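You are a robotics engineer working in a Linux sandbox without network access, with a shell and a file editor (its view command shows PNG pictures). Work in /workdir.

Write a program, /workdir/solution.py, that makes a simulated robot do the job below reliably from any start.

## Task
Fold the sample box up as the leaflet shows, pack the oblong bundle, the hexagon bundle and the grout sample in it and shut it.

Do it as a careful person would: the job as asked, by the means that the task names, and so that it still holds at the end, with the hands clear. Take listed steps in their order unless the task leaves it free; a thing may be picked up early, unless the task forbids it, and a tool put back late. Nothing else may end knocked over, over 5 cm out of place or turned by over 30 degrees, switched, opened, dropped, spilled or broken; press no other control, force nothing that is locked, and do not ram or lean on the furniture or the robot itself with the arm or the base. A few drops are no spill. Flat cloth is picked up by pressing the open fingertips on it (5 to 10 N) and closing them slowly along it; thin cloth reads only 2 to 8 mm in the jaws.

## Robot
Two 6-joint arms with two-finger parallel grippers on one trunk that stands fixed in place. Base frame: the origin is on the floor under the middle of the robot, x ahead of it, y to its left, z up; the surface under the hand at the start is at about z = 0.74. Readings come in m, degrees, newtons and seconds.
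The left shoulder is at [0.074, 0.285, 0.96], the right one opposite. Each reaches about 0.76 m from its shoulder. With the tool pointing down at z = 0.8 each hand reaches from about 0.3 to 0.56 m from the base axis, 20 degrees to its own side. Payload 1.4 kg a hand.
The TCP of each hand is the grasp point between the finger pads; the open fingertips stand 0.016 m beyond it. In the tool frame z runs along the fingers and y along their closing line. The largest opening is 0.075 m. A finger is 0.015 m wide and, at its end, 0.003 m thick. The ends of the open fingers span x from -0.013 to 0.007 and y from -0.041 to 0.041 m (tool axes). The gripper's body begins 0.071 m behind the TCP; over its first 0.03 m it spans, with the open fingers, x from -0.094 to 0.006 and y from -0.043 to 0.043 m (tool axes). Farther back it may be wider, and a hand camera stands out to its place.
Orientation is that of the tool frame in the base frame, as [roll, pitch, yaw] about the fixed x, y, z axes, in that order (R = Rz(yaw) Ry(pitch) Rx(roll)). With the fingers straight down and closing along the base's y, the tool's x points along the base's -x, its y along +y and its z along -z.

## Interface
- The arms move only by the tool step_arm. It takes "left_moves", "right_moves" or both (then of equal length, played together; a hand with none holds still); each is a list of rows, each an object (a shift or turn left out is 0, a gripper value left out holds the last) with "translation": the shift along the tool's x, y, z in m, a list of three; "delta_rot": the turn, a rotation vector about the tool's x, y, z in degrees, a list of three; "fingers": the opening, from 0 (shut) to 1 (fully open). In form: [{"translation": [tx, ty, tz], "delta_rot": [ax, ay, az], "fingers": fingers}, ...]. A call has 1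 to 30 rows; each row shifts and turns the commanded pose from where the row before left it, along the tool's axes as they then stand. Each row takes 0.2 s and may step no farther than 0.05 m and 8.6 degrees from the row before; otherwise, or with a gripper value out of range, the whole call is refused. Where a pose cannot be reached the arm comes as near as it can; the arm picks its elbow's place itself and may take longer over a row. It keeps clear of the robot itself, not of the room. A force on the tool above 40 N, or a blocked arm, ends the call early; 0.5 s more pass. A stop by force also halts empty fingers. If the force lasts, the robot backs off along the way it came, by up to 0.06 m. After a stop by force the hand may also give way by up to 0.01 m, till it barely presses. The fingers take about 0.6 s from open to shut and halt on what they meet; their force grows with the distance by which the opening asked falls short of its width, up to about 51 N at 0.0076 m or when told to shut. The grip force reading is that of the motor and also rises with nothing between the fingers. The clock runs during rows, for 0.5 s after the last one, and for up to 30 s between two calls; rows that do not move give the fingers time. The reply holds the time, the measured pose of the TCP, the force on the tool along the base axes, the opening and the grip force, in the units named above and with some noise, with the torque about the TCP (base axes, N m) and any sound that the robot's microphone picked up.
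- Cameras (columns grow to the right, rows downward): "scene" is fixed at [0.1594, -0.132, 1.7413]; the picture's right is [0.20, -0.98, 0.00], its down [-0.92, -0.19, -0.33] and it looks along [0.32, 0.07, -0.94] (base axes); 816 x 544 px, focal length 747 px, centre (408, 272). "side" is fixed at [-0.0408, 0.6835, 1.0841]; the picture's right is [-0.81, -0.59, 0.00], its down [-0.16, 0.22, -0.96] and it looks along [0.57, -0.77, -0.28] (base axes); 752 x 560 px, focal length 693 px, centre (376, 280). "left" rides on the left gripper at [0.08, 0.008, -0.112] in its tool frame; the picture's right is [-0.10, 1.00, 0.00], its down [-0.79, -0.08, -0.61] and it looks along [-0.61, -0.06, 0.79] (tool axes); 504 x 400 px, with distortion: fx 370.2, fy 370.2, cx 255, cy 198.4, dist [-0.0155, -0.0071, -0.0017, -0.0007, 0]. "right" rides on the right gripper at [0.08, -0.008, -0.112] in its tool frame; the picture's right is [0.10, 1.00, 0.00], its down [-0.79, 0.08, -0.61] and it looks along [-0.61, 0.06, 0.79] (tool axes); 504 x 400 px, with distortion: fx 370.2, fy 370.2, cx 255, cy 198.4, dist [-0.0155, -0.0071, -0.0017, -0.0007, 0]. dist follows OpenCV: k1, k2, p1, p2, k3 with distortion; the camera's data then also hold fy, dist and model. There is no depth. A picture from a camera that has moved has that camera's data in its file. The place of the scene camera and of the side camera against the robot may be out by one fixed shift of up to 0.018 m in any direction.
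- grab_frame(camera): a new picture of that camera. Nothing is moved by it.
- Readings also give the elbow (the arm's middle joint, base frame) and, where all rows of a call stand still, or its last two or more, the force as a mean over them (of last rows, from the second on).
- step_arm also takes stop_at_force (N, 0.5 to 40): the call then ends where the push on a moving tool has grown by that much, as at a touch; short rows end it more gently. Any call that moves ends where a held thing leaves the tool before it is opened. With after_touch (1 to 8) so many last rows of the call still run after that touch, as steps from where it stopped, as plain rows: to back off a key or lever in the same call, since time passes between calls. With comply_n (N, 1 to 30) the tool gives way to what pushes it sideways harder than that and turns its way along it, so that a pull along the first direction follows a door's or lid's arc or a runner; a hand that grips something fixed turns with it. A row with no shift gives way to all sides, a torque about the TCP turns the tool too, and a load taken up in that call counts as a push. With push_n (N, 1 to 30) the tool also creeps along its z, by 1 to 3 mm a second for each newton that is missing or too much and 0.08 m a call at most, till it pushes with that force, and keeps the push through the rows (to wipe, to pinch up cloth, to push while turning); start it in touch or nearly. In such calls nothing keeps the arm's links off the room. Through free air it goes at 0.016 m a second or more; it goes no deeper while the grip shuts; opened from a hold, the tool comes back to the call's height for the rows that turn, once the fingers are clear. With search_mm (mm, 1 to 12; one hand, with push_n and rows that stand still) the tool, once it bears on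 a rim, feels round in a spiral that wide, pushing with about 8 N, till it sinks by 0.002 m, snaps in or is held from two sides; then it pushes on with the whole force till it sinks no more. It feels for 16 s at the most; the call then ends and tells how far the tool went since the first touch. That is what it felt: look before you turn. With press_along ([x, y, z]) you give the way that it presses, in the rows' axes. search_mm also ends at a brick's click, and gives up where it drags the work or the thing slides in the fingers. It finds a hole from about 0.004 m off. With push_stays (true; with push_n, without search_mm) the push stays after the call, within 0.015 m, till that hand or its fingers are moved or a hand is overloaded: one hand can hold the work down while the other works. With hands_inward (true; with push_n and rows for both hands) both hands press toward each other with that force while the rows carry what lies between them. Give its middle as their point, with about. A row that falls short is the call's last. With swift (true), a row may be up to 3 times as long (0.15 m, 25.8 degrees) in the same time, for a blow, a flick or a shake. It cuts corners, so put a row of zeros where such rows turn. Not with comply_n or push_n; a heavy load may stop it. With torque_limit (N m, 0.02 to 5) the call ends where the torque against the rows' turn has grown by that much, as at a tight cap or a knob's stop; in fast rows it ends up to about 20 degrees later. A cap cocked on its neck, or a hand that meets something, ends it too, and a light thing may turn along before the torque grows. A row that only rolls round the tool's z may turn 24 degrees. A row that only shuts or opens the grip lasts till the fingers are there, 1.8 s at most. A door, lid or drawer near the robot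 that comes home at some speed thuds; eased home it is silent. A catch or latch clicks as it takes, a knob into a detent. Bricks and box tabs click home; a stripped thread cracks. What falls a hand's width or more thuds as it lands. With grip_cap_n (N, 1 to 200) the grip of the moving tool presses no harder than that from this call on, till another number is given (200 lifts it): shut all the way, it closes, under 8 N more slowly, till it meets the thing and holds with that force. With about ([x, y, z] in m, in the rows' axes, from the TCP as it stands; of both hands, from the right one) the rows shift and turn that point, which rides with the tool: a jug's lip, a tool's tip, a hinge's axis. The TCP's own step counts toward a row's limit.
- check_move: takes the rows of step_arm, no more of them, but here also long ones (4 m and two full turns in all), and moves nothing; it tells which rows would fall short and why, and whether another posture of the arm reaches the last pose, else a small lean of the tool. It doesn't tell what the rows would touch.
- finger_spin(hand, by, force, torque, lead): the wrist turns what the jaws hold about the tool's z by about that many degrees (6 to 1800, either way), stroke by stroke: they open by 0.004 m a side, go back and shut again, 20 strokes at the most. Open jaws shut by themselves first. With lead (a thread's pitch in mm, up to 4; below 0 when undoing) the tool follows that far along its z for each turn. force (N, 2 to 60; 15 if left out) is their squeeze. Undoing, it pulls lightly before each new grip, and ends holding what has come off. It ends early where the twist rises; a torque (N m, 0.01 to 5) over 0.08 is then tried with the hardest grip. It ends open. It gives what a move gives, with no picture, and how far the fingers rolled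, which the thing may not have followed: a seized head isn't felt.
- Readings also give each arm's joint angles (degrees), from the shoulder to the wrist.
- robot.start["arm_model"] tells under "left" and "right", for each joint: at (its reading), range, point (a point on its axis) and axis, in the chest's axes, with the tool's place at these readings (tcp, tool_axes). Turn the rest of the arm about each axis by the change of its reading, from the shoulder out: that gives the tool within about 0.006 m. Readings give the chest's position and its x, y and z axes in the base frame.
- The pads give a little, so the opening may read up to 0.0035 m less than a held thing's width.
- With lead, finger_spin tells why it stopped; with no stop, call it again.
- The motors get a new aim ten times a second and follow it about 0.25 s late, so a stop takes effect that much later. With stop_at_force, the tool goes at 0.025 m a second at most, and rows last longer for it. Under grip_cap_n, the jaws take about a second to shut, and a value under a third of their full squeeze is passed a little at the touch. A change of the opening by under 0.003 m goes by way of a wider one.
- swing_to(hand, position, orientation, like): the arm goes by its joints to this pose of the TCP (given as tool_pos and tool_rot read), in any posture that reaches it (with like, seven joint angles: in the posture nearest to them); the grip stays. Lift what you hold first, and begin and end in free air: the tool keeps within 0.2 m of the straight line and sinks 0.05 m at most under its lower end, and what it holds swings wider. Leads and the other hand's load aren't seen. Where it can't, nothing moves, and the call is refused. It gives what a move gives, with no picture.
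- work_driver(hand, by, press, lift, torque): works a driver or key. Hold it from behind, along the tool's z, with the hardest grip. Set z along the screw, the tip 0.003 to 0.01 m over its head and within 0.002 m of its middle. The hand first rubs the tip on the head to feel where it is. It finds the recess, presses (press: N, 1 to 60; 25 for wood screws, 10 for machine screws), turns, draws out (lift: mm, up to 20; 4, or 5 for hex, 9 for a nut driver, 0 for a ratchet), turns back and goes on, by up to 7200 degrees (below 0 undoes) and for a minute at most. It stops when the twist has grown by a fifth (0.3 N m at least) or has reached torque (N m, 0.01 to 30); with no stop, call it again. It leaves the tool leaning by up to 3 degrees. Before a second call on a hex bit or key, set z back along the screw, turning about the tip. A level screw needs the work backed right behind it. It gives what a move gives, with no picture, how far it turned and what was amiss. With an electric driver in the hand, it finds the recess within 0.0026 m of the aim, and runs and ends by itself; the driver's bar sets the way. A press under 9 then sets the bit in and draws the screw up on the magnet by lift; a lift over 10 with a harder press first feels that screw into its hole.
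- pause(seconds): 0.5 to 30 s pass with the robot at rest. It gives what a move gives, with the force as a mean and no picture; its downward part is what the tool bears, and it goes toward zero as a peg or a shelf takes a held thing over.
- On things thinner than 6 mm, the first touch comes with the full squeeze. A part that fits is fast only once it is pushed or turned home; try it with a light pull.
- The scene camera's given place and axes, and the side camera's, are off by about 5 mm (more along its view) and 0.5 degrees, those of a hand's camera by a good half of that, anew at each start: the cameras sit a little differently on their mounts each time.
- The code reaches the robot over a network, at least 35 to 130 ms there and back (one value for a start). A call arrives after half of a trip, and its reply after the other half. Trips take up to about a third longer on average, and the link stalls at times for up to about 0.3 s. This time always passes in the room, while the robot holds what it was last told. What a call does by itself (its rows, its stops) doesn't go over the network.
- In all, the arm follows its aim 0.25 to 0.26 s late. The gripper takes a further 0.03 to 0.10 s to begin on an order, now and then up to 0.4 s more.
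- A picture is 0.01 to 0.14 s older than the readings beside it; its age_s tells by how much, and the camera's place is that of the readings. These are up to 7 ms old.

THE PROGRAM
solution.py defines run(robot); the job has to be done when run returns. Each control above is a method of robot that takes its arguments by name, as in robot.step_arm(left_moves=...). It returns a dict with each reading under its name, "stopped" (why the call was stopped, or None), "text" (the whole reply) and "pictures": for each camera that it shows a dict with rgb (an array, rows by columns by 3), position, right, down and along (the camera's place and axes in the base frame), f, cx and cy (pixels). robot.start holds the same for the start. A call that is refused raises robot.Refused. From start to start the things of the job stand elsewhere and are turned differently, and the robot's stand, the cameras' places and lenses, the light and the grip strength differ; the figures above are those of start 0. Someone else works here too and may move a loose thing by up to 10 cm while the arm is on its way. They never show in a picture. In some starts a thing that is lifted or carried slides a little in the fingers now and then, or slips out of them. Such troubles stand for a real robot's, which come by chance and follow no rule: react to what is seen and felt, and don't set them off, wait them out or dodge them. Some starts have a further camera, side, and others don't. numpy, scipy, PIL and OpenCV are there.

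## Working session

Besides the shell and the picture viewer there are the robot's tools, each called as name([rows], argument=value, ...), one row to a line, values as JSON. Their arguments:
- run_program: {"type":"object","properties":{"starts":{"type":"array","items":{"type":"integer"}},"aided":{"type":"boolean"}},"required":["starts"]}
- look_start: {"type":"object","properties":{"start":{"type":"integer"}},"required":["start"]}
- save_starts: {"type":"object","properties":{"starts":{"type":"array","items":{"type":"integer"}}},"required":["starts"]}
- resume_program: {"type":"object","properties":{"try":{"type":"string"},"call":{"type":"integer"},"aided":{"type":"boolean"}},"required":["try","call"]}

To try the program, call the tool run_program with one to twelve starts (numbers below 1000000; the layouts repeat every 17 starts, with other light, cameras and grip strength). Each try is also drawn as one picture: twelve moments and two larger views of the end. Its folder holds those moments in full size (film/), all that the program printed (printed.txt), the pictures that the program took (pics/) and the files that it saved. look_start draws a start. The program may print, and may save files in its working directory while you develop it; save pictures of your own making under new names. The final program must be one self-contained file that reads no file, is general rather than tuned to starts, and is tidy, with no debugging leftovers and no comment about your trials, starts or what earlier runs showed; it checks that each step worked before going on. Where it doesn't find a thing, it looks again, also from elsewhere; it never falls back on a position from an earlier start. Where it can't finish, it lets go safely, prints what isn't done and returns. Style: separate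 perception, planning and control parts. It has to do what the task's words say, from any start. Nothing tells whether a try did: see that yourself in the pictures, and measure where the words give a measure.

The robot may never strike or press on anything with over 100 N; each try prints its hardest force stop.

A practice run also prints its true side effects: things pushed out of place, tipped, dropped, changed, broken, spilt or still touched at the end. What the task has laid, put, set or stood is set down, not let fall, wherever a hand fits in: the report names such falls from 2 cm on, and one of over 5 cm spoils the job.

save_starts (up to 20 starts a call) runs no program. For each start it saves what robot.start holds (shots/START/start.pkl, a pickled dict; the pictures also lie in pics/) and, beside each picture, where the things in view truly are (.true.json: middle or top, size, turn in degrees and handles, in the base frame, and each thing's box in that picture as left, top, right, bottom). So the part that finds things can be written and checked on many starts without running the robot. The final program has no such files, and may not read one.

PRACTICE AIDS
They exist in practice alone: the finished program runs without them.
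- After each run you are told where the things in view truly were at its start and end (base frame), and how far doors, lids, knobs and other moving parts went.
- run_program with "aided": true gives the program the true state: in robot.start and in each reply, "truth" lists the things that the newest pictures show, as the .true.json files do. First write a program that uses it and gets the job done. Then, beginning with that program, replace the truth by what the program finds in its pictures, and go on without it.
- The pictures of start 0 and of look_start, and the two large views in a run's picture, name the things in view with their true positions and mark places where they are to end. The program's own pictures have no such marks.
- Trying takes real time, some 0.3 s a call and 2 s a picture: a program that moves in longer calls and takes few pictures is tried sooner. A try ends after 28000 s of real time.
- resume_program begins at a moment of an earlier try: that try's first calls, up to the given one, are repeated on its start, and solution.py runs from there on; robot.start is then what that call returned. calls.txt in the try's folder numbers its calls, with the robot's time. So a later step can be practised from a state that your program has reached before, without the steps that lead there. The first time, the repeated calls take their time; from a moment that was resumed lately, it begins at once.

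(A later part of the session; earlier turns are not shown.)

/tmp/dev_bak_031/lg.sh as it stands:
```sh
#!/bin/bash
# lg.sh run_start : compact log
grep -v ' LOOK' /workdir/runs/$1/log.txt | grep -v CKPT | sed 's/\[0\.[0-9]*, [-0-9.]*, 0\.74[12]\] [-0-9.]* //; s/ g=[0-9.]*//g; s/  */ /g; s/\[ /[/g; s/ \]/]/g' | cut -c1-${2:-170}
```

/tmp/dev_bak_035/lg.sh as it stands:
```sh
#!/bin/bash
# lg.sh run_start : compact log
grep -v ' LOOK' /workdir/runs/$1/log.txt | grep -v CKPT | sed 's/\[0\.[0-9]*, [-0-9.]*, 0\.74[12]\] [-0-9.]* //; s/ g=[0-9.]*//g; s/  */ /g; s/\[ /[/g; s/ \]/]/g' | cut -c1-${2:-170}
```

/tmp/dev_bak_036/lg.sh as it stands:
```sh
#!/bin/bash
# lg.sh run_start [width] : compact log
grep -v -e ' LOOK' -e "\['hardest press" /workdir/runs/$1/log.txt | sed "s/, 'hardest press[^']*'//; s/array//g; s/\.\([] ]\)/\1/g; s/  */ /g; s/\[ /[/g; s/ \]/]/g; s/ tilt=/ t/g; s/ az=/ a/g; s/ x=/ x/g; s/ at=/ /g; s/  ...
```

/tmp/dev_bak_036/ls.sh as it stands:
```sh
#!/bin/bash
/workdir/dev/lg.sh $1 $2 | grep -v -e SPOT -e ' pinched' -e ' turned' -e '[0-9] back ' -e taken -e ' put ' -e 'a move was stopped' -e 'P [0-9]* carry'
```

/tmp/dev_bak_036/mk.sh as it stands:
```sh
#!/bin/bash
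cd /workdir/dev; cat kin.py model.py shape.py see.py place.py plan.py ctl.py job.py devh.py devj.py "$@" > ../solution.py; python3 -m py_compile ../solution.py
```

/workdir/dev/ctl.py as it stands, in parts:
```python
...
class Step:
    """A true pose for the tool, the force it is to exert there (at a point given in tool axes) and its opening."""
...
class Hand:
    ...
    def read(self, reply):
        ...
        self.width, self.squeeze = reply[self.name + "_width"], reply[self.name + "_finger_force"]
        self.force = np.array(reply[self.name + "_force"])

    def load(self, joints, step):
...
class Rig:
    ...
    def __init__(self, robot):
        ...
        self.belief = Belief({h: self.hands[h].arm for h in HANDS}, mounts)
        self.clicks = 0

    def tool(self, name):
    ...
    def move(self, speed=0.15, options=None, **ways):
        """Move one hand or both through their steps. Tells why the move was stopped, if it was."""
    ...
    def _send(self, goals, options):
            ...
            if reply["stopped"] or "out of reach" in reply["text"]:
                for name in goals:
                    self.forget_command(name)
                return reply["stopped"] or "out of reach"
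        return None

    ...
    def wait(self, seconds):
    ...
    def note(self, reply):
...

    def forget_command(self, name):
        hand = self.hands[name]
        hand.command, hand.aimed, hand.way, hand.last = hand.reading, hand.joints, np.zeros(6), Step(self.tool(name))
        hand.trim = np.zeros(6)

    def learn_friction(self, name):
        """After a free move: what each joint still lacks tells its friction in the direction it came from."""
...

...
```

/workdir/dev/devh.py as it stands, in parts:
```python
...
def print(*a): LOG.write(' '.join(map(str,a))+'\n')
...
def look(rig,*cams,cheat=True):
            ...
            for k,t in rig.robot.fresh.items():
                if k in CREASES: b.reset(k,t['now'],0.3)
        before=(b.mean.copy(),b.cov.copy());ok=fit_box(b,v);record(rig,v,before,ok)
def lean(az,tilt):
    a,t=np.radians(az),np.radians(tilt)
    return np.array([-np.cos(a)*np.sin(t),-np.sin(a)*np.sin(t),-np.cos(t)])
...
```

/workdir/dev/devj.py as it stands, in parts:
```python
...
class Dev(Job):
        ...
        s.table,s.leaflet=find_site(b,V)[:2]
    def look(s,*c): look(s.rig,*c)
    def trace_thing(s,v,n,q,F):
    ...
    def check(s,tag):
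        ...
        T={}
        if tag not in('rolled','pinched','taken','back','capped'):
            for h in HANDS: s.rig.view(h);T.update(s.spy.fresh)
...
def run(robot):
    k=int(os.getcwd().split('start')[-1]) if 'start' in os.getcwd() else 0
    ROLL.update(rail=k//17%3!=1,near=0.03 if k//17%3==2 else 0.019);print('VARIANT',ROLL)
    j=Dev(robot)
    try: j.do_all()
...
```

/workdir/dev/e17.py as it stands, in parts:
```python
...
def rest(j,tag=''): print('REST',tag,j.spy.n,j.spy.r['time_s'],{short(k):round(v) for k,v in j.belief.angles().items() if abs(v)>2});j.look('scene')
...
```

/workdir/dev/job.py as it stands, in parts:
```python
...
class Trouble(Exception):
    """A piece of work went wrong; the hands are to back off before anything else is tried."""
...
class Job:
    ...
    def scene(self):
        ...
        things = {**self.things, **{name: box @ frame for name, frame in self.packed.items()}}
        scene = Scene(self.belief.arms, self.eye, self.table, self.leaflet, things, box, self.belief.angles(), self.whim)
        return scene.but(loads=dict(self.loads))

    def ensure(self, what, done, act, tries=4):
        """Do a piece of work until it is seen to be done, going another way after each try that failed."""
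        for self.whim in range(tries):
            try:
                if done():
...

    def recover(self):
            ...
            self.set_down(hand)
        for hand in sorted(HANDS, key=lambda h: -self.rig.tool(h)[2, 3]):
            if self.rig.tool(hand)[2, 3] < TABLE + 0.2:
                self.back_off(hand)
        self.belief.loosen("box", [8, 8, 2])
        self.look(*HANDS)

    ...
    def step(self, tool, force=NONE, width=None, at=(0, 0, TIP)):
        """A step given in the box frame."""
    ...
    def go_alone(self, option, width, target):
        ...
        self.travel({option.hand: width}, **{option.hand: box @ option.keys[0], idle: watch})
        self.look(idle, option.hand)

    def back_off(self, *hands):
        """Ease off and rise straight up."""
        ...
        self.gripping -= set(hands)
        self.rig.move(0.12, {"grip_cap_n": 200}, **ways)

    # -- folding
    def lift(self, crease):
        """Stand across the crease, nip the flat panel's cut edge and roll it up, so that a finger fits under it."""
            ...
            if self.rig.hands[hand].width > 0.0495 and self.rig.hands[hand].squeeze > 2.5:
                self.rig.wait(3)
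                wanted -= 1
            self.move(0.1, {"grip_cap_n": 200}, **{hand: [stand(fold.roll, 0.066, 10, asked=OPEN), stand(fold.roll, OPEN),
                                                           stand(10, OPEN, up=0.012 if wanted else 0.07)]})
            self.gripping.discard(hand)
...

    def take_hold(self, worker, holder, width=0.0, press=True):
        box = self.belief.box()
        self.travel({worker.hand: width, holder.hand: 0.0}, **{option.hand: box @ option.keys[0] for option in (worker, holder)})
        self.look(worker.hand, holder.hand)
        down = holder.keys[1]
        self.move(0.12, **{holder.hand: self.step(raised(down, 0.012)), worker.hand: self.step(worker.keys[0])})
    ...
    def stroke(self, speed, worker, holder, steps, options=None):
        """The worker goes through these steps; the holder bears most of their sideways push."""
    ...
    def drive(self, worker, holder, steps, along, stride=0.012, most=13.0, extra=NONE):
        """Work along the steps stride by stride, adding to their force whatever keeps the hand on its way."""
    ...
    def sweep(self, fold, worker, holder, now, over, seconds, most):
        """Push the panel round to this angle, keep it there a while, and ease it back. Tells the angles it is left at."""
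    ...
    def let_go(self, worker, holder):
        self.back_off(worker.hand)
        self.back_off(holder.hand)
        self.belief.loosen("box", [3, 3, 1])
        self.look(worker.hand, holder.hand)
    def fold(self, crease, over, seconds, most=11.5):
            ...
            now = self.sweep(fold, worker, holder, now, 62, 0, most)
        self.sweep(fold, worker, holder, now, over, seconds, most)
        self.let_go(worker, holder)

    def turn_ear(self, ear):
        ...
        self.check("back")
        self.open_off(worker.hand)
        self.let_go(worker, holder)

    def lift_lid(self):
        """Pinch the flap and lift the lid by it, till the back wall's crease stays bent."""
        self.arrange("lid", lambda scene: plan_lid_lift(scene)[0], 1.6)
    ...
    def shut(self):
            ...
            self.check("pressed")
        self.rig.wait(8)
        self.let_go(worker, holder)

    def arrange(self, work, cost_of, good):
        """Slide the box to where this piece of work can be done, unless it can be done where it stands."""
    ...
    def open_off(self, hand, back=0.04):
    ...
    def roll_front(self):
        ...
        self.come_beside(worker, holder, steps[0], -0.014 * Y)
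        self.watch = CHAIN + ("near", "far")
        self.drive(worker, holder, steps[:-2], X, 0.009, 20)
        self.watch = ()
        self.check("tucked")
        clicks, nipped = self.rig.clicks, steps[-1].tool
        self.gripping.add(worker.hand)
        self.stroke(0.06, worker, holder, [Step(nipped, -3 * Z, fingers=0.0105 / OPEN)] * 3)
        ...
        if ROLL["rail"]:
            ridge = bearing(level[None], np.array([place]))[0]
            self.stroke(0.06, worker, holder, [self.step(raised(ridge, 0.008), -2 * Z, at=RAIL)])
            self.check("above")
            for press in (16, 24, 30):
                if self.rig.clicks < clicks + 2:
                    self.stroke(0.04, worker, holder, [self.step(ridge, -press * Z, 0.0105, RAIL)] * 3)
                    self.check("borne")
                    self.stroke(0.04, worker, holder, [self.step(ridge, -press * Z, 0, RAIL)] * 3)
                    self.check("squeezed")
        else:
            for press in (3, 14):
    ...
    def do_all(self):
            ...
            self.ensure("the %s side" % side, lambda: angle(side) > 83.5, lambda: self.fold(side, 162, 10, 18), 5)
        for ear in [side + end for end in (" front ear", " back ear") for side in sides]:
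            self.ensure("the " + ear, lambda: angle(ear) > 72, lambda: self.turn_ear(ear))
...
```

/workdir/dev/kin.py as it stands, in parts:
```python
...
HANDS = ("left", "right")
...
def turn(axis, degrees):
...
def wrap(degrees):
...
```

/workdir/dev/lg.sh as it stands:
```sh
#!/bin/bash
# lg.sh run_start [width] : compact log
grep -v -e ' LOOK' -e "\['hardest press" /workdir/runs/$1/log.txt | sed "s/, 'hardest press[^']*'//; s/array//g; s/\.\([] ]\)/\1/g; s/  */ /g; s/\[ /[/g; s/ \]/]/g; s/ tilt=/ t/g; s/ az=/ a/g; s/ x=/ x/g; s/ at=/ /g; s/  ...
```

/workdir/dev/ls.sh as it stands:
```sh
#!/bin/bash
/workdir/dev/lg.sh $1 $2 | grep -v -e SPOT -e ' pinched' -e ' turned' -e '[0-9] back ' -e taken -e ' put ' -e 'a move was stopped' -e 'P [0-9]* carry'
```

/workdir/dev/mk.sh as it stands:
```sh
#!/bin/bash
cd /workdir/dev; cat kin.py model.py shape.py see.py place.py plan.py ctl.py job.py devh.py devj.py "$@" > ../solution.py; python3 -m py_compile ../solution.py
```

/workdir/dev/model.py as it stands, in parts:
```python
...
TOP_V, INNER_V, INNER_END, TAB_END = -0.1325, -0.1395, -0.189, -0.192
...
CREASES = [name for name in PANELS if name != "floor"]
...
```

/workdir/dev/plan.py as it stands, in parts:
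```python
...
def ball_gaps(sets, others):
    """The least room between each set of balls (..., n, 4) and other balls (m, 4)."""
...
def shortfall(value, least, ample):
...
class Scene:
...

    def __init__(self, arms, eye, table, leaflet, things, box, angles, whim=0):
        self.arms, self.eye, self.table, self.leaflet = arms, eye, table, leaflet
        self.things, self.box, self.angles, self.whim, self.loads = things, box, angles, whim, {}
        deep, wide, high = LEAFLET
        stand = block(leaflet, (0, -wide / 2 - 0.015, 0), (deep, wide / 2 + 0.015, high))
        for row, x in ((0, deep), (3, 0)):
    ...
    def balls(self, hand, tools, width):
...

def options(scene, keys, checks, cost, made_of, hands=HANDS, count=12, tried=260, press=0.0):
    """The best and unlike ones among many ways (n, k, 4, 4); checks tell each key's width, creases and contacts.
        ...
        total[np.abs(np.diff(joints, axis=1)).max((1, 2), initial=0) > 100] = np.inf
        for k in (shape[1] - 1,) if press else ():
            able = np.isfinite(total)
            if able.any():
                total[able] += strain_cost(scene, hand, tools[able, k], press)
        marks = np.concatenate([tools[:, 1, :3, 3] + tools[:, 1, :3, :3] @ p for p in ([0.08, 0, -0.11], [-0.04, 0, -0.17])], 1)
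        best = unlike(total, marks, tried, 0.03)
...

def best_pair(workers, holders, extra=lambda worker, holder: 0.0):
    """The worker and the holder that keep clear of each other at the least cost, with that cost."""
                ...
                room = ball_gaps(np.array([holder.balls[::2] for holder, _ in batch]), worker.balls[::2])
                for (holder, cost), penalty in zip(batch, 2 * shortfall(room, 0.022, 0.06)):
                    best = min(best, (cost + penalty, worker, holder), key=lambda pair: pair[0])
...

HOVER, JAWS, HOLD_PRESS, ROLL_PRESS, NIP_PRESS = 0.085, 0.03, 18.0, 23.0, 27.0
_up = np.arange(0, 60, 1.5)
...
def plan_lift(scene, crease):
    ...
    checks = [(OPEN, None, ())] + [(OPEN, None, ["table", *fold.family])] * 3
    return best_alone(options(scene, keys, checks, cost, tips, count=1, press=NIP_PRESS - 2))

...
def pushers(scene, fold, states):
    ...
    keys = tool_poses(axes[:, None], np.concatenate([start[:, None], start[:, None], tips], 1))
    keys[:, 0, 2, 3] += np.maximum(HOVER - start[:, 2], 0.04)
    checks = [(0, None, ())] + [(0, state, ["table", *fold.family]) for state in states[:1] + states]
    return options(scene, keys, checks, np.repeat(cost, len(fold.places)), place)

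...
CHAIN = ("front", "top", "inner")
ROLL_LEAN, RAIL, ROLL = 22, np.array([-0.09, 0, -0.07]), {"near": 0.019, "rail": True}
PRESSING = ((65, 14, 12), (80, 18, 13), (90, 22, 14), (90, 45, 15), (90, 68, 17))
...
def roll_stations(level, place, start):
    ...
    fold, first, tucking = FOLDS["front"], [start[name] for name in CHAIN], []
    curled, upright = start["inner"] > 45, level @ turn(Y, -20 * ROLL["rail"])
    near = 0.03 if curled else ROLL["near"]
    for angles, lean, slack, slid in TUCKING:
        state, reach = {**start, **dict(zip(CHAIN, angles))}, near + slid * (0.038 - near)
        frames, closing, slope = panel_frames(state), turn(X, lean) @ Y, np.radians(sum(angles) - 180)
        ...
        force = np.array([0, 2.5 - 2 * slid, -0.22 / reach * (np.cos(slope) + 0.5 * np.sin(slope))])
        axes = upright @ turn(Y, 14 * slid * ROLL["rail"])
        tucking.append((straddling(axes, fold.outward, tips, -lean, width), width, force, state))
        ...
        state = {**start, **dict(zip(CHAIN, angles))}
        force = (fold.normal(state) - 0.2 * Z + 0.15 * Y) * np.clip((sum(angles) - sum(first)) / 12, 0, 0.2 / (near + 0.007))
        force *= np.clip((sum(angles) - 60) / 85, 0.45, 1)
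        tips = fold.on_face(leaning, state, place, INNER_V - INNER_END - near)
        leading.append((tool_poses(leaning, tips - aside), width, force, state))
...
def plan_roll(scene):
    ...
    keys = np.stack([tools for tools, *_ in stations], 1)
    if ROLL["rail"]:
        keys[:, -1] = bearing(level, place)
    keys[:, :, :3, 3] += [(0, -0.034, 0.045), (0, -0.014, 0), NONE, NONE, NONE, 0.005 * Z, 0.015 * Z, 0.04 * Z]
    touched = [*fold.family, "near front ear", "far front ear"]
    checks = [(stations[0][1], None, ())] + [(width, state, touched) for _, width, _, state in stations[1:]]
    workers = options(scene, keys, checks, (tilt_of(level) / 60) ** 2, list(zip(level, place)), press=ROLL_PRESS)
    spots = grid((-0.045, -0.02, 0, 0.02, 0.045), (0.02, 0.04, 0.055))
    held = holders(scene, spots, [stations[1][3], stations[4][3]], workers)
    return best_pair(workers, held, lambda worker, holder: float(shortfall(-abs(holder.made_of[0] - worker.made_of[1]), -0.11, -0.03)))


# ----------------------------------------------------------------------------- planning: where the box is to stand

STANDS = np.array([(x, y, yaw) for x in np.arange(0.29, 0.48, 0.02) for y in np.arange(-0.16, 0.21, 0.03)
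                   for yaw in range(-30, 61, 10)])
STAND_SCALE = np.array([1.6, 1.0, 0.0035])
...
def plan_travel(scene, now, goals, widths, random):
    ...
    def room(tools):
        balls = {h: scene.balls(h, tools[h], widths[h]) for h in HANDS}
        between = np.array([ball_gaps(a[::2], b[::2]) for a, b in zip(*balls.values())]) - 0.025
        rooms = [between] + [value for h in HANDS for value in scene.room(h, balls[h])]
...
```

```bash
cd /workdir; dev/ls.sh 037_start34 125 | sed -n '/DONE the front wall/,$p' | cut -c1-120 | awk 'NR<60' | sed 's/ FF / /; s/ miss / m /'; echo; dev/ls.sh 037_start47 125 | sed -n '/DONE the front wall/,/DONE the inner/p' | grep -v '^ *[0-9]* [0-9]*/[0-9]* at' | cut -c1-120
```

```text
DONE the front wall 359 t=661 front=39 top=3 inner=19 near=88 nfe=88 nbe=88 far=85 ffe=88 fbe=88
P 359 roll 1.10 r 0.30 -60.0 t22 a-87 x-180 | l 0.18 [0 55 3] t12 a-150 x-150
 369 9/164 at -67 -139 63 [-0 0.2 -0] m 7 -1 3 w55 | 43 4 20 88 85
 371 17/164 at -67 -132 67 [-0 0.1 0.6] m 7 -0 3 w55 | 47 4 20 88 85
 373 26/164 at -66 -124 72 [-0 0.1 1] m 6 -1 3 w55 | 52 4 21 88 85
 375 35/164 at -66 -117 77 [-0.1 0.1 1.5] m 6 0 3 w55 | 57 4 21 88 85
 377 44/164 at -66 -109 81 [-0.1 0.2 1.8] m 6 0 2 w54 | 63 5 20 88 85
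 379 53/164 at -65 -99 85 [-0.1 0.5 1.7] m 5 -1 1 w54 | 69 5 22 88 85
 381 62/164 at -65 -91 86 [-0.1 1 1.3] m 5 -0 1 w54 | 74 6 23 88 85
 383 71/164 at -65 -81 88 [-0.1 1.5 0.9] m 5 -1 0 w54 | 80 6 23 88 85
 385 80/164 at -64 -70 88 [-0.1 2.1 0.1] m 4 -3 -1 w54 | 87 6 23 88 85
 387 89/164 at -64 -63 86 [-0.1 2.4 -0.7] m 4 -2 -1 w54 | 90 8 26 88 85
 389 98/164 at -64 -56 81 [-0.1 2.1 -2] m 4 -2 -1 w54 | 90 12 35 88 85
 391 107/164 at -64 -51 74 [-0.1 1.8 -3.4] m 4 -0 -0 w54 | 90 18 44 88 85
 393 116/164 at -64 -48 67 [-0.1 0.5 -3.8] m 4 -0 -1 w55 | 90 29 49 88 85
 395 125/164 at -64 -45 57 [-0.1 -0.1 -4.4] m 4 -0 0 w55 | 90 43 52 88 85
 397 134/164 at -64 -45 46 [-0.1 0.8 -5.6] m 4 -1 2 w55 | 90 62 52 88 86
 399 143/164 at -65 -44 37 [-0.1 0.3 -5.2] m 5 -4 2 w45 | 90 74 52 88 88
 401 150/164 at -65 -46 33 [-0.1 -0.1 -3.9] m 5 -4 -0 w36 | 88 82 52 88 88
 403 157/164 at -66 -49 27 [-0 -0.2 -3] m 6 -4 -0 w31 | 88 87 59 89 89
 405 164/164 at -66 -55 23 [0 -0.5 -2.1] m 6 -3 -1 w28 | 89 91 65 89 89
 407 164/164 at -65 -54 22 [0.1 -0.2 -2.7] m 5 -4 0 w26 | 89 90 68 89 89
 410 tucked far=89 front=89 inner=68 top=90 0 l: w=0.0 [-0 -3 3] r: w=25.6 [5 -4 1]
 413 closed far=89 front=89 inner=75 top=89 0 l: w=0.0 [-1 -3 3] r: w=19.3 [6 -10 -3]
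 416 above far=89 front=89 inner=103 top=71 0 l: w=0.0 [-1 -3 3] r: w=12.3 [6 -6 -8]
 419 borne far=89 front=89 inner=103 top=71 0 l: w=0.0 [-1 -3 3] r: w=12.1 [7 -7 -14]
 422 squeezed far=89 front=90 inner=109 top=70 0 l: w=0.0 [-1 -3 3] r: w=9.7 [7 -7 -14]
 425 borne far=88 front=90 inner=109 top=70 0 l: w=0.0 [-1 -3 3] r: w=10.7 [10 -5 -9]
 428 squeezed far=88 front=90 inner=109 top=70 0 l: w=0.0 [-1 -3 3] r: w=9.5 [11 -5 -9]
 >> 429 ['stopped in row 4 (right hand): the arm was blocked (hand on something outside)']
P 433 roll 1.88 r 0.45 -60.0 t22 a-87 x-180 | l 0.79 [0 55 3] t24 a90 x-125
 443 9/96 at -63 -34 56 [0 1.3 0] m 3 -1 7 w75 | 55 51 64 88 86
 445 12/96 at -63 -32 58 [-0.1 0.6 1.8] m 3 -1 6 w75 | 58 50 63 88 86
 447 16/96 at -62 -28 61 [-0.1 0.8 2.1] m 2 -0 5 w75 | 63 50 62 88 86
 449 22/96 at -63 -23 63 [-0.1 1.5 2.1] m 3 0 5 w75 | 69 49 62 88 86
 451 29/96 at -63 -16 64 [-0.1 2.3 2.2] m 3 0 5 w75 | 80 49 62 88 86
 453 36/96 at -63 -17 62 [-0.1 2.2 1.7] m 3 0 4 w72 | 83 49 62 88 86
 455 44/96 at -64 -23 54 [-0.1 2.3 0.3] m 4 1 6 w65 | 82 49 62 88 86
 457 48/96 at -64 -27 50 [-0.1 2.4 -0] m 4 2 7 w62 | 80 49 62 88 86
 459 51/96 at -64 -28 48 [-0.1 2.7 0] m 4 1 6 w62 | 78 49 62 88 86
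 461 56/96 at -64 -33 44 [-0.1 2.9 -0.2] m 4 2 7 w56 | 76 48 64 88 86
 463 58/96 at -64 -33 44 [-0.1 3.3 0] m 4 1 6 w56 | 76 48 64 88 86
 465 63/96 at -64 -37 42 [-0.1 3.4 -0.3] m 4 1 5 w52 | 75 30 86 88 86
 467 69/96 at -64 -41 40 [-0.1 3.4 -0.9] m 4 1 2 w50 | 76 13 104 88 87
 469 78/96 at -63 -46 38 [-0.1 2.9 -2.1] m 3 -1 -3 w49 | 75 10 108 88 88
 471 87/96 at -64 -48 36 [-0.1 2.4 -2.5] m 4 -4 -7 w47 | 76 6 115 89 89
 473 88/96 at -65 -48 35 [-0.1 2.2 -3.7] m 5 -5 -7 w46 | 76 3 118 90 90
 475 89/96 at -64 -48 34 [-0.1 2 -4.9] m 4 -5 -7 w46 | 77 2 119 90 90
 477 90/96 at -64 -49 34 [-0.2 1.8 -6.3] m 4 -4 -7 w46 | 77 2 120 90 90
 479 90/96 at -64 -49 33 [-0.2 1.6 -7.6] m 4 -4 -7 w46 | 77 1 120 90 90
 481 91/96 at -64 -49 33 [-0.3 1.5 -9] m 4 -5 -7 w46 | 77 1 120 90 90
 483 91/96 at -64 -50 33 [-0.3 0.7 -9.8] m 4 -4 -7 w46 | 77 1 121 90 90
 485 92/96 at -64 -50 32 [-0.2 -0.1 -10.3] m 4 -5 -7 w46 | 78 1 121 90 90
 487 92/96 at -64 -52 32 [-0.2 -1 -11.1] m 4 -4 -7 w45 | 78 -2 124 90 90
 489 94/96 at -64 -52 31 [-0.2 -1.8 -11.5] m 4 -4 -8 w45 | 79 -2 124 90 90
 491 94/96 at -63 -53 30 [-0.2 -2.6 -12.2] m 3 -4 -7 w45 | 79 -2 125 90 90
 493 95/96 at -63 -53 30 [-0.3 -3.5 -12.8] m 3 -4 -8 w44 | 80 -2 125 90 90
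 495 95/96 at -63 -53 30 [-0.3 -4.3 -13.6] m 3 -4 -7 w44 | 80 -2 126 90 90
 497 96/96 at -63 -54 29 [-0.3 -5.2 -14.2] m 3 -4 -7 w45 | 81 -2 126 90 90

DONE the front wall 440 t=796 front=28 top=6 inner=33 near=89 nfe=88 nbe=88 far=87 ffe=88 fbe=88
P 440 roll 1.32 r 0.85 -60.0 t22 a-87 x-180 | l 0.12 [-20 40 3] t12 a180 x-149
 >> 486 ['stopped in row 2 (right hand): the held thing left the tool']
 492 tucked front=90 inner=137 top=15 0 l: w=0.2 [2 -1 2] r: w=25.6 [-0 -1 -1]
 495 closed far=90 front=90 inner=124 top=52 0 l: w=0.2 [2 -1 2] r: w=11.1 [-0 -1 -1]
 >> 496 ['stopped in row 2 (right hand): the held thing left the tool']
 499 above far=90 front=90 inner=123 top=52 0 l: w=0.2 [1 -0 2] r: w=11.1 [1 -1 -3]
 502 borne far=90 front=90 inner=120 top=57 0 l: w=0.2 [1 -0 2] r: w=10.5 [1 -1 -7]
 505 squeezed far=90 front=90 inner=121 top=58 0 l: w=0.2 [1 -0 2] r: w=8.1 [1 -0 -7]
 >> 506 ['heard: click, click']
 508 borne front=90 inner=96 top=83 2 l: w=0.2 [1 -0 2] r: w=10.9 [3 -0 -1]
 511 squeezed front=90 inner=96 top=85 2 l: w=0.2 [1 -0 2] r: w=8.8 [3 1 -1]
DONE the inner wall 517 t=857 front=89 top=84 inner=94 near=90 nfe=89 nbe=88 far=89 ffe=89 fbe=88
```

```bash
cd /workdir/dev; rm -rf /tmp/dev_bak_037; cp -r . /tmp/dev_bak_037; python3 - <<'E'
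import re
def sub(f,*pairs):
    s=open(f).read()
    for a,b in pairs:
        assert s.count(a)==1,(f,a,s.count(a));s=s.replace(a,b)
    open(f,'w').write(s)
sub('ctl.py',
('''                for name in goals:
                    self.forget_command(name)
                return reply["stopped"] or "out of reach"
''','''                for name in HANDS:
                    self.regain(name, name in goals and "is now the measured one" in reply["text"])
                self.bumps += not reply["stopped"]
                return reply["stopped"] or "out of reach"
'''),
('''    def forget_command(self, name):
        hand = self.hands[name]
        hand.command, hand.aimed, hand.way, hand.last = hand.reading, hand.joints, np.zeros(6), Step(self.tool(name))
        hand.trim = np.zeros(6)
''','''    def regain(self, name, done):
        """After a call that was cut short, make the measured pose the commanded one, unless the robot has done so."""
        hand = self.hands[name]
        hand.command = hand.reading
        if not done:
            try:
                self.note(self.robot.swing_to(hand=name, position=hand.reading[:3, 3].tolist(), like=hand.posture,
                                              orientation=Rot.from_matrix(hand.reading[:3, :3]).as_euler("xyz", True).tolist()))
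            except self.robot.Refused as refusal:
                print("the %s arm's command is uncertain: %s" % (name, refusal))
        hand.aimed, hand.way, hand.trim, hand.last = hand.joints, np.zeros(6), np.zeros(6), Step(self.tool(name))
'''),
('''        self.force = np.array(reply[self.name + "_force"])
''','''        self.force, self.posture = np.array(reply[self.name + "_force"]), list(reply[self.name + "_joint angles"])
'''),
('self.clicks = 0','self.clicks, self.bumps = 0, 0'))
sub('plan.py',
('box, angles, whim=0):','box, angles, whim=0, bumps=0):'),
('''self.things, self.box, self.angles, self.whim, self.loads = things, box, angles, whim, {}
''','''self.things, self.box, self.angles, self.whim, self.loads = things, box, angles, whim, {}
        self.wary = 0.02 * min(bumps, 3)
'''),
('shortfall(room, 0.005, 0.02) + \\','shortfall(room, 0.005, 0.02 + scene.wary) + \\'),
('count=12, tried=260, press=0.0):','count=12, tried=260, press=0.0, pressing=(-1,)):'),
('''        for k in (shape[1] - 1,) if press else ():
            able = np.isfinite(total)
            if able.any():
                total[able] += strain_cost(scene, hand, tools[able, k], press)
''','''        able = np.isfinite(total)
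        if press and able.any():
            total[able] += np.max([strain_cost(scene, hand, tools[able, k], press) for k in pressing], 0)
'''),
('def best_pair(workers,','def best_pair(scene, workers,'),
('2 * shortfall(room, 0.022, 0.06)','2 * shortfall(room, 0.022 + scene.wary / 2, 0.07 + scene.wary)'),
('count=1, press=NIP_PRESS - 2))','count=1, press=NIP_PRESS - 1, pressing=(1, -1)))'),
('18.0, 23.0, 27.0','18.0, 26.0, 27.0'),
('''    keys[:, 0, 2, 3] += np.maximum(HOVER - start[:, 2], 0.04)
    checks = [(0, None, ())] + [(0, state, ["table", *fold.family]) for state in states[:1] + states]
''','''    keys[:, 0, 2, 3] += np.maximum(HOVER - start[:, 2], 0.04)
    checks = [(0, None, ())] + [(0, state, ["table", *fold.family]) for state in states[:1] + states]
'''),
('ROLL_LEAN, RAIL, ROLL = 22, np.array([-0.09, 0, -0.07]), {"near": 0.019, "rail": True}','ROLL_LEAN, ROLL_REACH, RAIL = 22, 0.03, np.array([-0.09, 0, -0.07])'),
('''level @ turn(Y, -20 * ROLL["rail"])
    near = 0.03 if curled else ROLL["near"]
''','''level @ turn(Y, -20)
'''),
('near + slid * (0.038 - near)','ROLL_REACH + slid * (0.038 - ROLL_REACH)'),
('14 * slid * ROLL["rail"]','14 * slid'),
('0.2 / (near + 0.007))','0.2 / (ROLL_REACH + 0.007))'),
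('INNER_V - INNER_END - near)','INNER_V - INNER_END - ROLL_REACH)'),
('''for place in (0.04, 0.05, 0.06)] if ROLL["rail"] else \\
        [(s, pitch, place) for s in (-1, 1) for pitch in range(-35, 15, 7) for place in (-0.015, 0, 0.015)]
''','''for place in (0.015, 0.028, 0.04)]
'''),
('''    if ROLL["rail"]:
        keys[:, -1] = bearing(level, place)
''','''    keys[:, -1] = bearing(level, place)
'''),
('''        between = np.array([ball_gaps(a[::2], b[::2]) for a, b in zip(*balls.values())]) - 0.025''','''        between = np.array([ball_gaps(a[::2], b[::2]) for a, b in zip(*balls.values())]) - 0.025 - scene.wary'''),
)
s=open('plan.py').read();s=re.sub(r'best_pair\((?!scene)','best_pair(scene, ',s);open('plan.py','w').write(s)
sub('job.py',
('''self.belief.angles(), self.whim)''','''self.belief.angles(), self.whim,
                      self.rig.bumps)'''),
('''        for self.whim in range(tries):
''','''        self.rig.bumps = 0
        for self.whim in range(tries):
'''),
('''        for hand in sorted(HANDS, key=lambda h: -self.rig.tool(h)[2, 3]):
            if self.rig.tool(hand)[2, 3] < TABLE + 0.2:
                self.back_off(hand)
''','''        self.back_off(*HANDS)
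'''),
('''        self.look(idle, option.hand)

''','''        self.confirm(idle, option.hand)

    def confirm(self, *cameras):
        """Look again before touching the box: the plan holds only if it still stands about where it did."""
        planned = stand_of(self.belief.box())
        self.look(*cameras)
        if np.linalg.norm((stand_of(self.belief.box()) - planned) * [1, 1, 0.002]) > 0.025:
            raise Trouble("the box is not where it was")

    def expect(self, angles, spread):
        for crease, angle in angles.items():
            self.belief.reset(crease, angle, spread)

'''),
('''        self.rig.move(0.12, {"grip_cap_n": 200}, **ways)
''','''        return self.rig.move(0.12, {"grip_cap_n": 200}, **ways)
'''),
('''        self.look(worker.hand, holder.hand)
        down = holder.keys[1]''','''        self.confirm(worker.hand, holder.hand)
        down = holder.keys[1]'''),
('''        self.back_off(worker.hand)
        self.back_off(holder.hand)
''','''        if self.back_off(worker.hand) or self.back_off(holder.hand):
            self.back_off(*HANDS)
'''),
('''                self.rig.wait(3)
                wanted -= 1
''','''                self.rig.wait(3)
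                wanted -= 1
                self.expect({crease: 19} if crease != "front" else {"top": 5, "inner": 10 if wanted else 20}, 5)
'''),
('''        self.sweep(fold, worker, holder, now, over, seconds, most)
        self.let_go''','''        self.expect({crease: self.sweep(fold, worker, holder, now, over, seconds, most)[crease]}, 9)
        self.let_go'''),
('''        self.open_off(worker.hand)
        self.let_go(worker, holder)

    def lift_lid''','''        self.open_off(worker.hand)
        self.expect({ear: rest[ear]}, 4)
        self.let_go(worker, holder)

    def lift_lid'''),
('''        self.open_off(worker.hand)
        self.let_go(worker, holder)

    def shut(''','''        self.open_off(worker.hand)
        self.expect({"back": 19, "lid": 4}, 5)
        self.let_go(worker, holder)

    def shut('''),
('''        self.rig.wait(8)
        self.let_go''','''        self.rig.wait(8)
        self.expect({"back": 89, "lid": 88}, 10)
        self.let_go'''),
('''        if ROLL["rail"]:
            ridge = bearing(level[None], np.array([place]))[0]
            self.stroke(0.06, worker, holder, [self.step(raised(ridge, 0.008), -2 * Z, at=RAIL)])
            self.check("above")
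            for press in (16, 24, 30):
                if self.rig.clicks < clicks + 2:
                    self.stroke(0.04, worker, holder, [self.step(ridge, -press * Z, 0.0105, RAIL)] * 3)
                    self.check("borne")
                    self.stroke(0.04, worker, holder, [self.step(ridge, -press * Z, 0, RAIL)] * 3)
                    self.check("squeezed")
        else:
            for press in (3, 14):
                self.stroke(0.05, worker, holder, [Step(nipped, -press * Z, fingers=0)] * 3)
                self.check("squeezed")
''','''        ridge = bearing(level[None], np.array([place]))[0]
        self.stroke(0.06, worker, holder, [self.step(raised(ridge, 0.008), -2 * Z, at=RAIL)])
        for press in (19, 25, 30):
            if self.rig.clicks < clicks + 2:
                self.stroke(0.04, worker, holder, [self.step(ridge, -press * Z, 0.0105, RAIL)] * 3)
                self.check("borne")
                self.stroke(0.04, worker, holder, [self.step(ridge, -press * Z, 0, RAIL)] * 3)
                self.check("squeezed")
        self.expect(dict(zip(CHAIN, (89, 85, 94) if self.rig.clicks > clicks else (48, 35, 70))), 2 if self.rig.clicks > clicks else 14)
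'''),
('''        clicks, nipped = self.rig.clicks, steps[-1].tool
''','''        nipped = steps[-1].tool
'''),
('''        self.watch = CHAIN + ("near", "far")
        self.drive(worker, holder, steps[:-2], X, 0.009, 20)
        self.watch = ()
''','''        clicks = self.rig.clicks
        self.drive(worker, holder, steps[:-2], X, 0.009, 20)
'''),
('''    def take_hold(self''','''    def raise_edge(self, crease):
        self.arrange(crease, lambda scene: plan_lift(scene, crease)[0], 1.0)
        self.lift(crease)

    def take_hold(self'''),
('''        for ear in [side + end''','''        self.ensure("the front wall's edge", lambda: not is_flat(self.belief.angles(), "front"), lambda: self.raise_edge("front"))
        for ear in [side + end'''),
)
sub('devh.py',('''                if k in CREASES: b.reset(k,t['now'],0.3)
''','''                if k in CREASES: b.reset(k,t['now'],0.3)
            t=rig.robot.fresh.get('sample box')
            if t and (np.linalg.norm(b.get('box')[:2]-1000*np.array(t['centre'][:2]))>16 or abs(wrap(b.get('box')[2]-t['yaw']))>5): print('REFIND',b.get('box'),t['centre'],t['yaw']);b.reset('box',[*1000*np.array(t['centre'][:2]),t['yaw']],[6,6,1.5])
'''))
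sub('devj.py',("if tag not in('rolled','pinched','taken','back','capped'):","if tag in('tucked','closed','borne','squeezed','put','pressed','lifted','over'):"),
('''    k=int(os.getcwd().split('start')[-1]) if 'start' in os.getcwd() else 0
    ROLL.update(rail=k//17%3!=1,near=0.03 if k//17%3==2 else 0.019);print('VARIANT',ROLL)
''',''),
("def look(s,*c): look(s.rig,*c)","def look(s,*c): look(s.rig,*c,*(['scene'] if s.belief.angle('back')>5 and 'scene' not in c else []))"))
E
grep -n "ROLL\[" *.py | head; grep -n "forget_command" *.py; ./mk.sh; cd ..; cat dev/sim.py | head -42 | cut -c1-170 | tail -32
```

```text
    sc=scene0(s);out=[];t0=time.time()
    def park(n):
        c,pick,put=plan_parking(sc,n)
        if pick: sc.things[n]=sc.box@put.made_of
        out.append('park %s %.1f %s'%(n[0],c,pick and (pick.hand[0],round(tilt_of(pick.keys[1])),*(sc.things[n][:2,3]*100).round().astype(int).tolist())))
    for n in sorted(ITEMS,key=lambda n:np.linalg.norm(sc.things[n][:2,3]-WORK_MIDDLE)):
        if np.linalg.norm(sc.things[n][:2,3]-WORK_MIDDLE)<.36: park(n)
    def do(w,f,good,**after):
        st=plan_stand(sc,w,f,good);tag=''
        if st is not None:
            g=standing(st)[0];tag='@%d,%d,%d%s'%(st[0]*100+.5,round(st[1]*100),st[2],'' if plan_slide(sc,g)[1] else '!2legs');sc.box=g
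            for n in sc.things:
                if n in packed: sc.things[n]=g@packed[n]
        out.append('%s %.1f%s'%(''.join(x[0] for x in w.split()) if ' ' in w else w,f(sc),tag));sc.angles.update({k.replace('_',' '):v for k,v in after.items()})
    packed={}
    for c in sorted(('near','far'),key=lambda c:fold_cost(c,162)(sc)): do(c,fold_cost(c,162),2,**{c:87})
    for e in ('near front ear','far front ear','near back ear','far back ear'): do(e,lambda sc:plan_ear(sc,e)[0],1.5,**{e:85})
    do('front',fold_cost('front',72),2,front=33,top=7,inner=12)
    do('roll',lambda sc:plan_roll(sc)[0],1,front=90,top=81,inner=98)
    for c in ('far wing','near wing'): do(c,fold_cost(c,162),2,**{c:98})
    do('flap',fold_cost('flap',172),1.6,flap=103)
    do('lid',lambda sc:plan_lid_lift(sc)[0],1.6,back=16,lid=2)
    do('back',fold_cost('back',92),2,back=48,lid=5)
    for n in ITEMS:
        c,pick,put=plan_packing(sc,n)
        if c>2.5: park(n);c,pick,put=plan_packing(sc,n)
        out.append('pack %s %.1f'%(n[0],c))
        if pick: sc.things[n]=sc.box@put.made_of;packed[n]=put.made_of
    do('shut',lambda sc:plan_shut(sc)[0],1.2)
    print(s,'%ds'%(time.time()-t0),'; '.join(out),flush=True)
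if __name__=='__main__':
    for s in sys.argv[1:]: walk(int(s))
```

```bash
cd /workdir/dev; python3 - <<'E'
s=open('ctl.py').read()
s=s.replace('''                for name in HANDS:
                    self.regain(name, name in goals and "is now the measured one" in reply["text"])
''','''                self.regain(goals if "is now the measured one" in reply["text"] else ())
''')
a=s.index('    def regain');b=s.index('    def learn_friction')
s=s[:a]+'''    def regain(self, done):
        """After a call that was cut short, make the measured poses the commanded ones, where the robot hasn't done so."""
        for hand in self.hands.values():
            hand.command = hand.reading
        for name, hand in self.hands.items():
            if name not in done:
                angles = Rot.from_matrix(hand.command[:3, :3]).as_euler("xyz", degrees=True).tolist()
                try:
                    self.note(self.robot.swing_to(hand=name, position=hand.command[:3, 3].tolist(), orientation=angles, like=hand.posture))
                except self.robot.Refused as refusal:
                    print("the %s arm's command is uncertain: %s" % (name, refusal))
            hand.aimed, hand.way, hand.trim, hand.last = hand.joints, np.zeros(6), np.zeros(6), Step(self.tool(name))

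'''+s[b:]
open('ctl.py','w').write(s)
E
./mk.sh; cat fake.py | cut -c1-200 | head -45; (timeout 400 python3 fake.py 9 | tail -3); grep -e DONE -e FAIL -e : /tmp/dry/log.txt | cut -c1-60 | tail -22
```

```text
# dry run of solution.py with an ideal robot (no contacts, no pictures): finds crashes
import sys,os;os.makedirs('/tmp/dry',exist_ok=True);os.chdir('/tmp/dry');sys.path.insert(0,'/workdir/dev')
from util import start,truth
exec(open('/workdir/solution.py').read())
S=int(sys.argv[1])
class Fake:
    class Refused(Exception):pass
    def __init__(s):
        s.start=start(S);s.r={k:v for k,v in s.start.items() if k!='pictures'};s.r.update(text='time_s: 0',stopped=None,pictures={})
        s.T={h:pose(Rot.from_euler('xyz',s.r[h+'_tool_rot'],degrees=True).as_matrix(),s.r[h+'_tool_pos']) for h in HANDS}
    def step_arm(s,**kw):
        for h in HANDS:
            for r in kw.get(h+'_moves',[]):
                assert np.linalg.norm(r['translation'])<=.05 and np.linalg.norm(r['delta_rot'])<=8.6
                s.T[h]=s.T[h]@pose(Rot.from_rotvec(r['delta_rot'],degrees=True).as_matrix(),r['translation']);s.r[h+'_width']=max(r['fingers']*OPEN,s.min)
            H=J.rig.hands[h];T=H.arm.forward(H.aimed)
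            s.r[h+'_tool_pos']=T[:3,3];s.r[h+'_tool_rot']=Rot.from_matrix(T[:3,:3]).as_euler('xyz',degrees=True)
        s.r['time_s']+=.5+.2*len(kw.get('left_moves') or kw.get('right_moves'));return s.r
    min=0
    def check_move(s,**kw): return dict(text='time_s: 0')
    def pause(s,seconds): s.r['time_s']+=seconds;return s.r
    def grab_frame(s,camera): return dict(text='time_s: 0',pictures=s.start['pictures'])
class D(Dev):
    def look(s,*c):pass
    def check(s,t):pass
    def trace(s,*a):pass
    def spot(s,v,n,*a):
        if n not in s.things: t=truth(S)[n];s.things[n]=pose(turn(Z,t['yaw']),t['centre'])
        return True
    def feel_thing(s,*a):pass
    def set_down(s,h): print("SETDOWN")
    def set(s,**k):
        for a,v in k.items(): s.belief.reset(a,v,.3)
    def lift(s,c): Dev.lift(s,c);s.set(**({c:16} if c!='front' else dict(top=6,inner=9)))
    def fold(s,c,o,*a): Dev.fold(s,c,o,*a);s.set(**{c:{'near':87,'far':87,'front':33,'back':48}.get(c,100)})
    def turn_ear(s,c): Dev.turn_ear(s,c);s.set(**{c:85})
    def roll_front(s): Dev.roll_front(s);s.set(front=90,top=81,inner=98)
    def lift_lid(s): Dev.lift_lid(s);s.set(back=16,lid=2)
    def shut(s): Dev.shut(s);s.set(back=90,lid=90)
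J=D(Fake())
try: J.do_all()
except Failure as e: print('FAILURE',e)
DONE moving the samples aside 28 t=37 
DONE the near side 88 t=134 near=87
DONE the far side 155 t=253 near=87 far=87
DONE the front wall's edge 186 t=310 top=6 inner=9 near=87 f
DONE the near front ear 198 t=339 top=6 inner=9 near=87 nfe=
DONE the far front ear 218 t=390 top=6 inner=9 near=87 nfe=8
DONE the near back ear 230 t=418 top=6 inner=9 near=87 nfe=8
DONE the far back ear 242 t=449 top=6 inner=9 near=87 nfe=85
DONE the near front ear 242 t=449 top=6 inner=9 near=87 nfe=
DONE the far front ear 242 t=449 top=6 inner=9 near=87 nfe=8
DONE the front wall 265 t=476 front=33 top=6 inner=9 near=87
DONE the inner wall 305 t=522 front=90 top=81 inner=98 near=
DONE the far wing 370 t=632 front=90 top=81 inner=98 near=87
DONE the near wing 435 t=746 front=90 top=81 inner=98 near=8
DONE the flap 493 t=841 front=90 top=81 inner=98 flap=100 ne
DONE the back wall 505 t=862 front=90 top=81 inner=98 back=1
DONE the back wall 549 t=927 front=90 top=81 inner=98 back=4
DONE packing the oblong bundle 563 t=945 front=90 top=81 inn
DONE packing the hexagon bundle 577 t=966 front=90 top=81 in
DONE packing the grout sample 605 t=1005 front=90 top=81 inn
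DONE shutting the lid 640 t=1051 front=90 top=81 inner=98 ba
```

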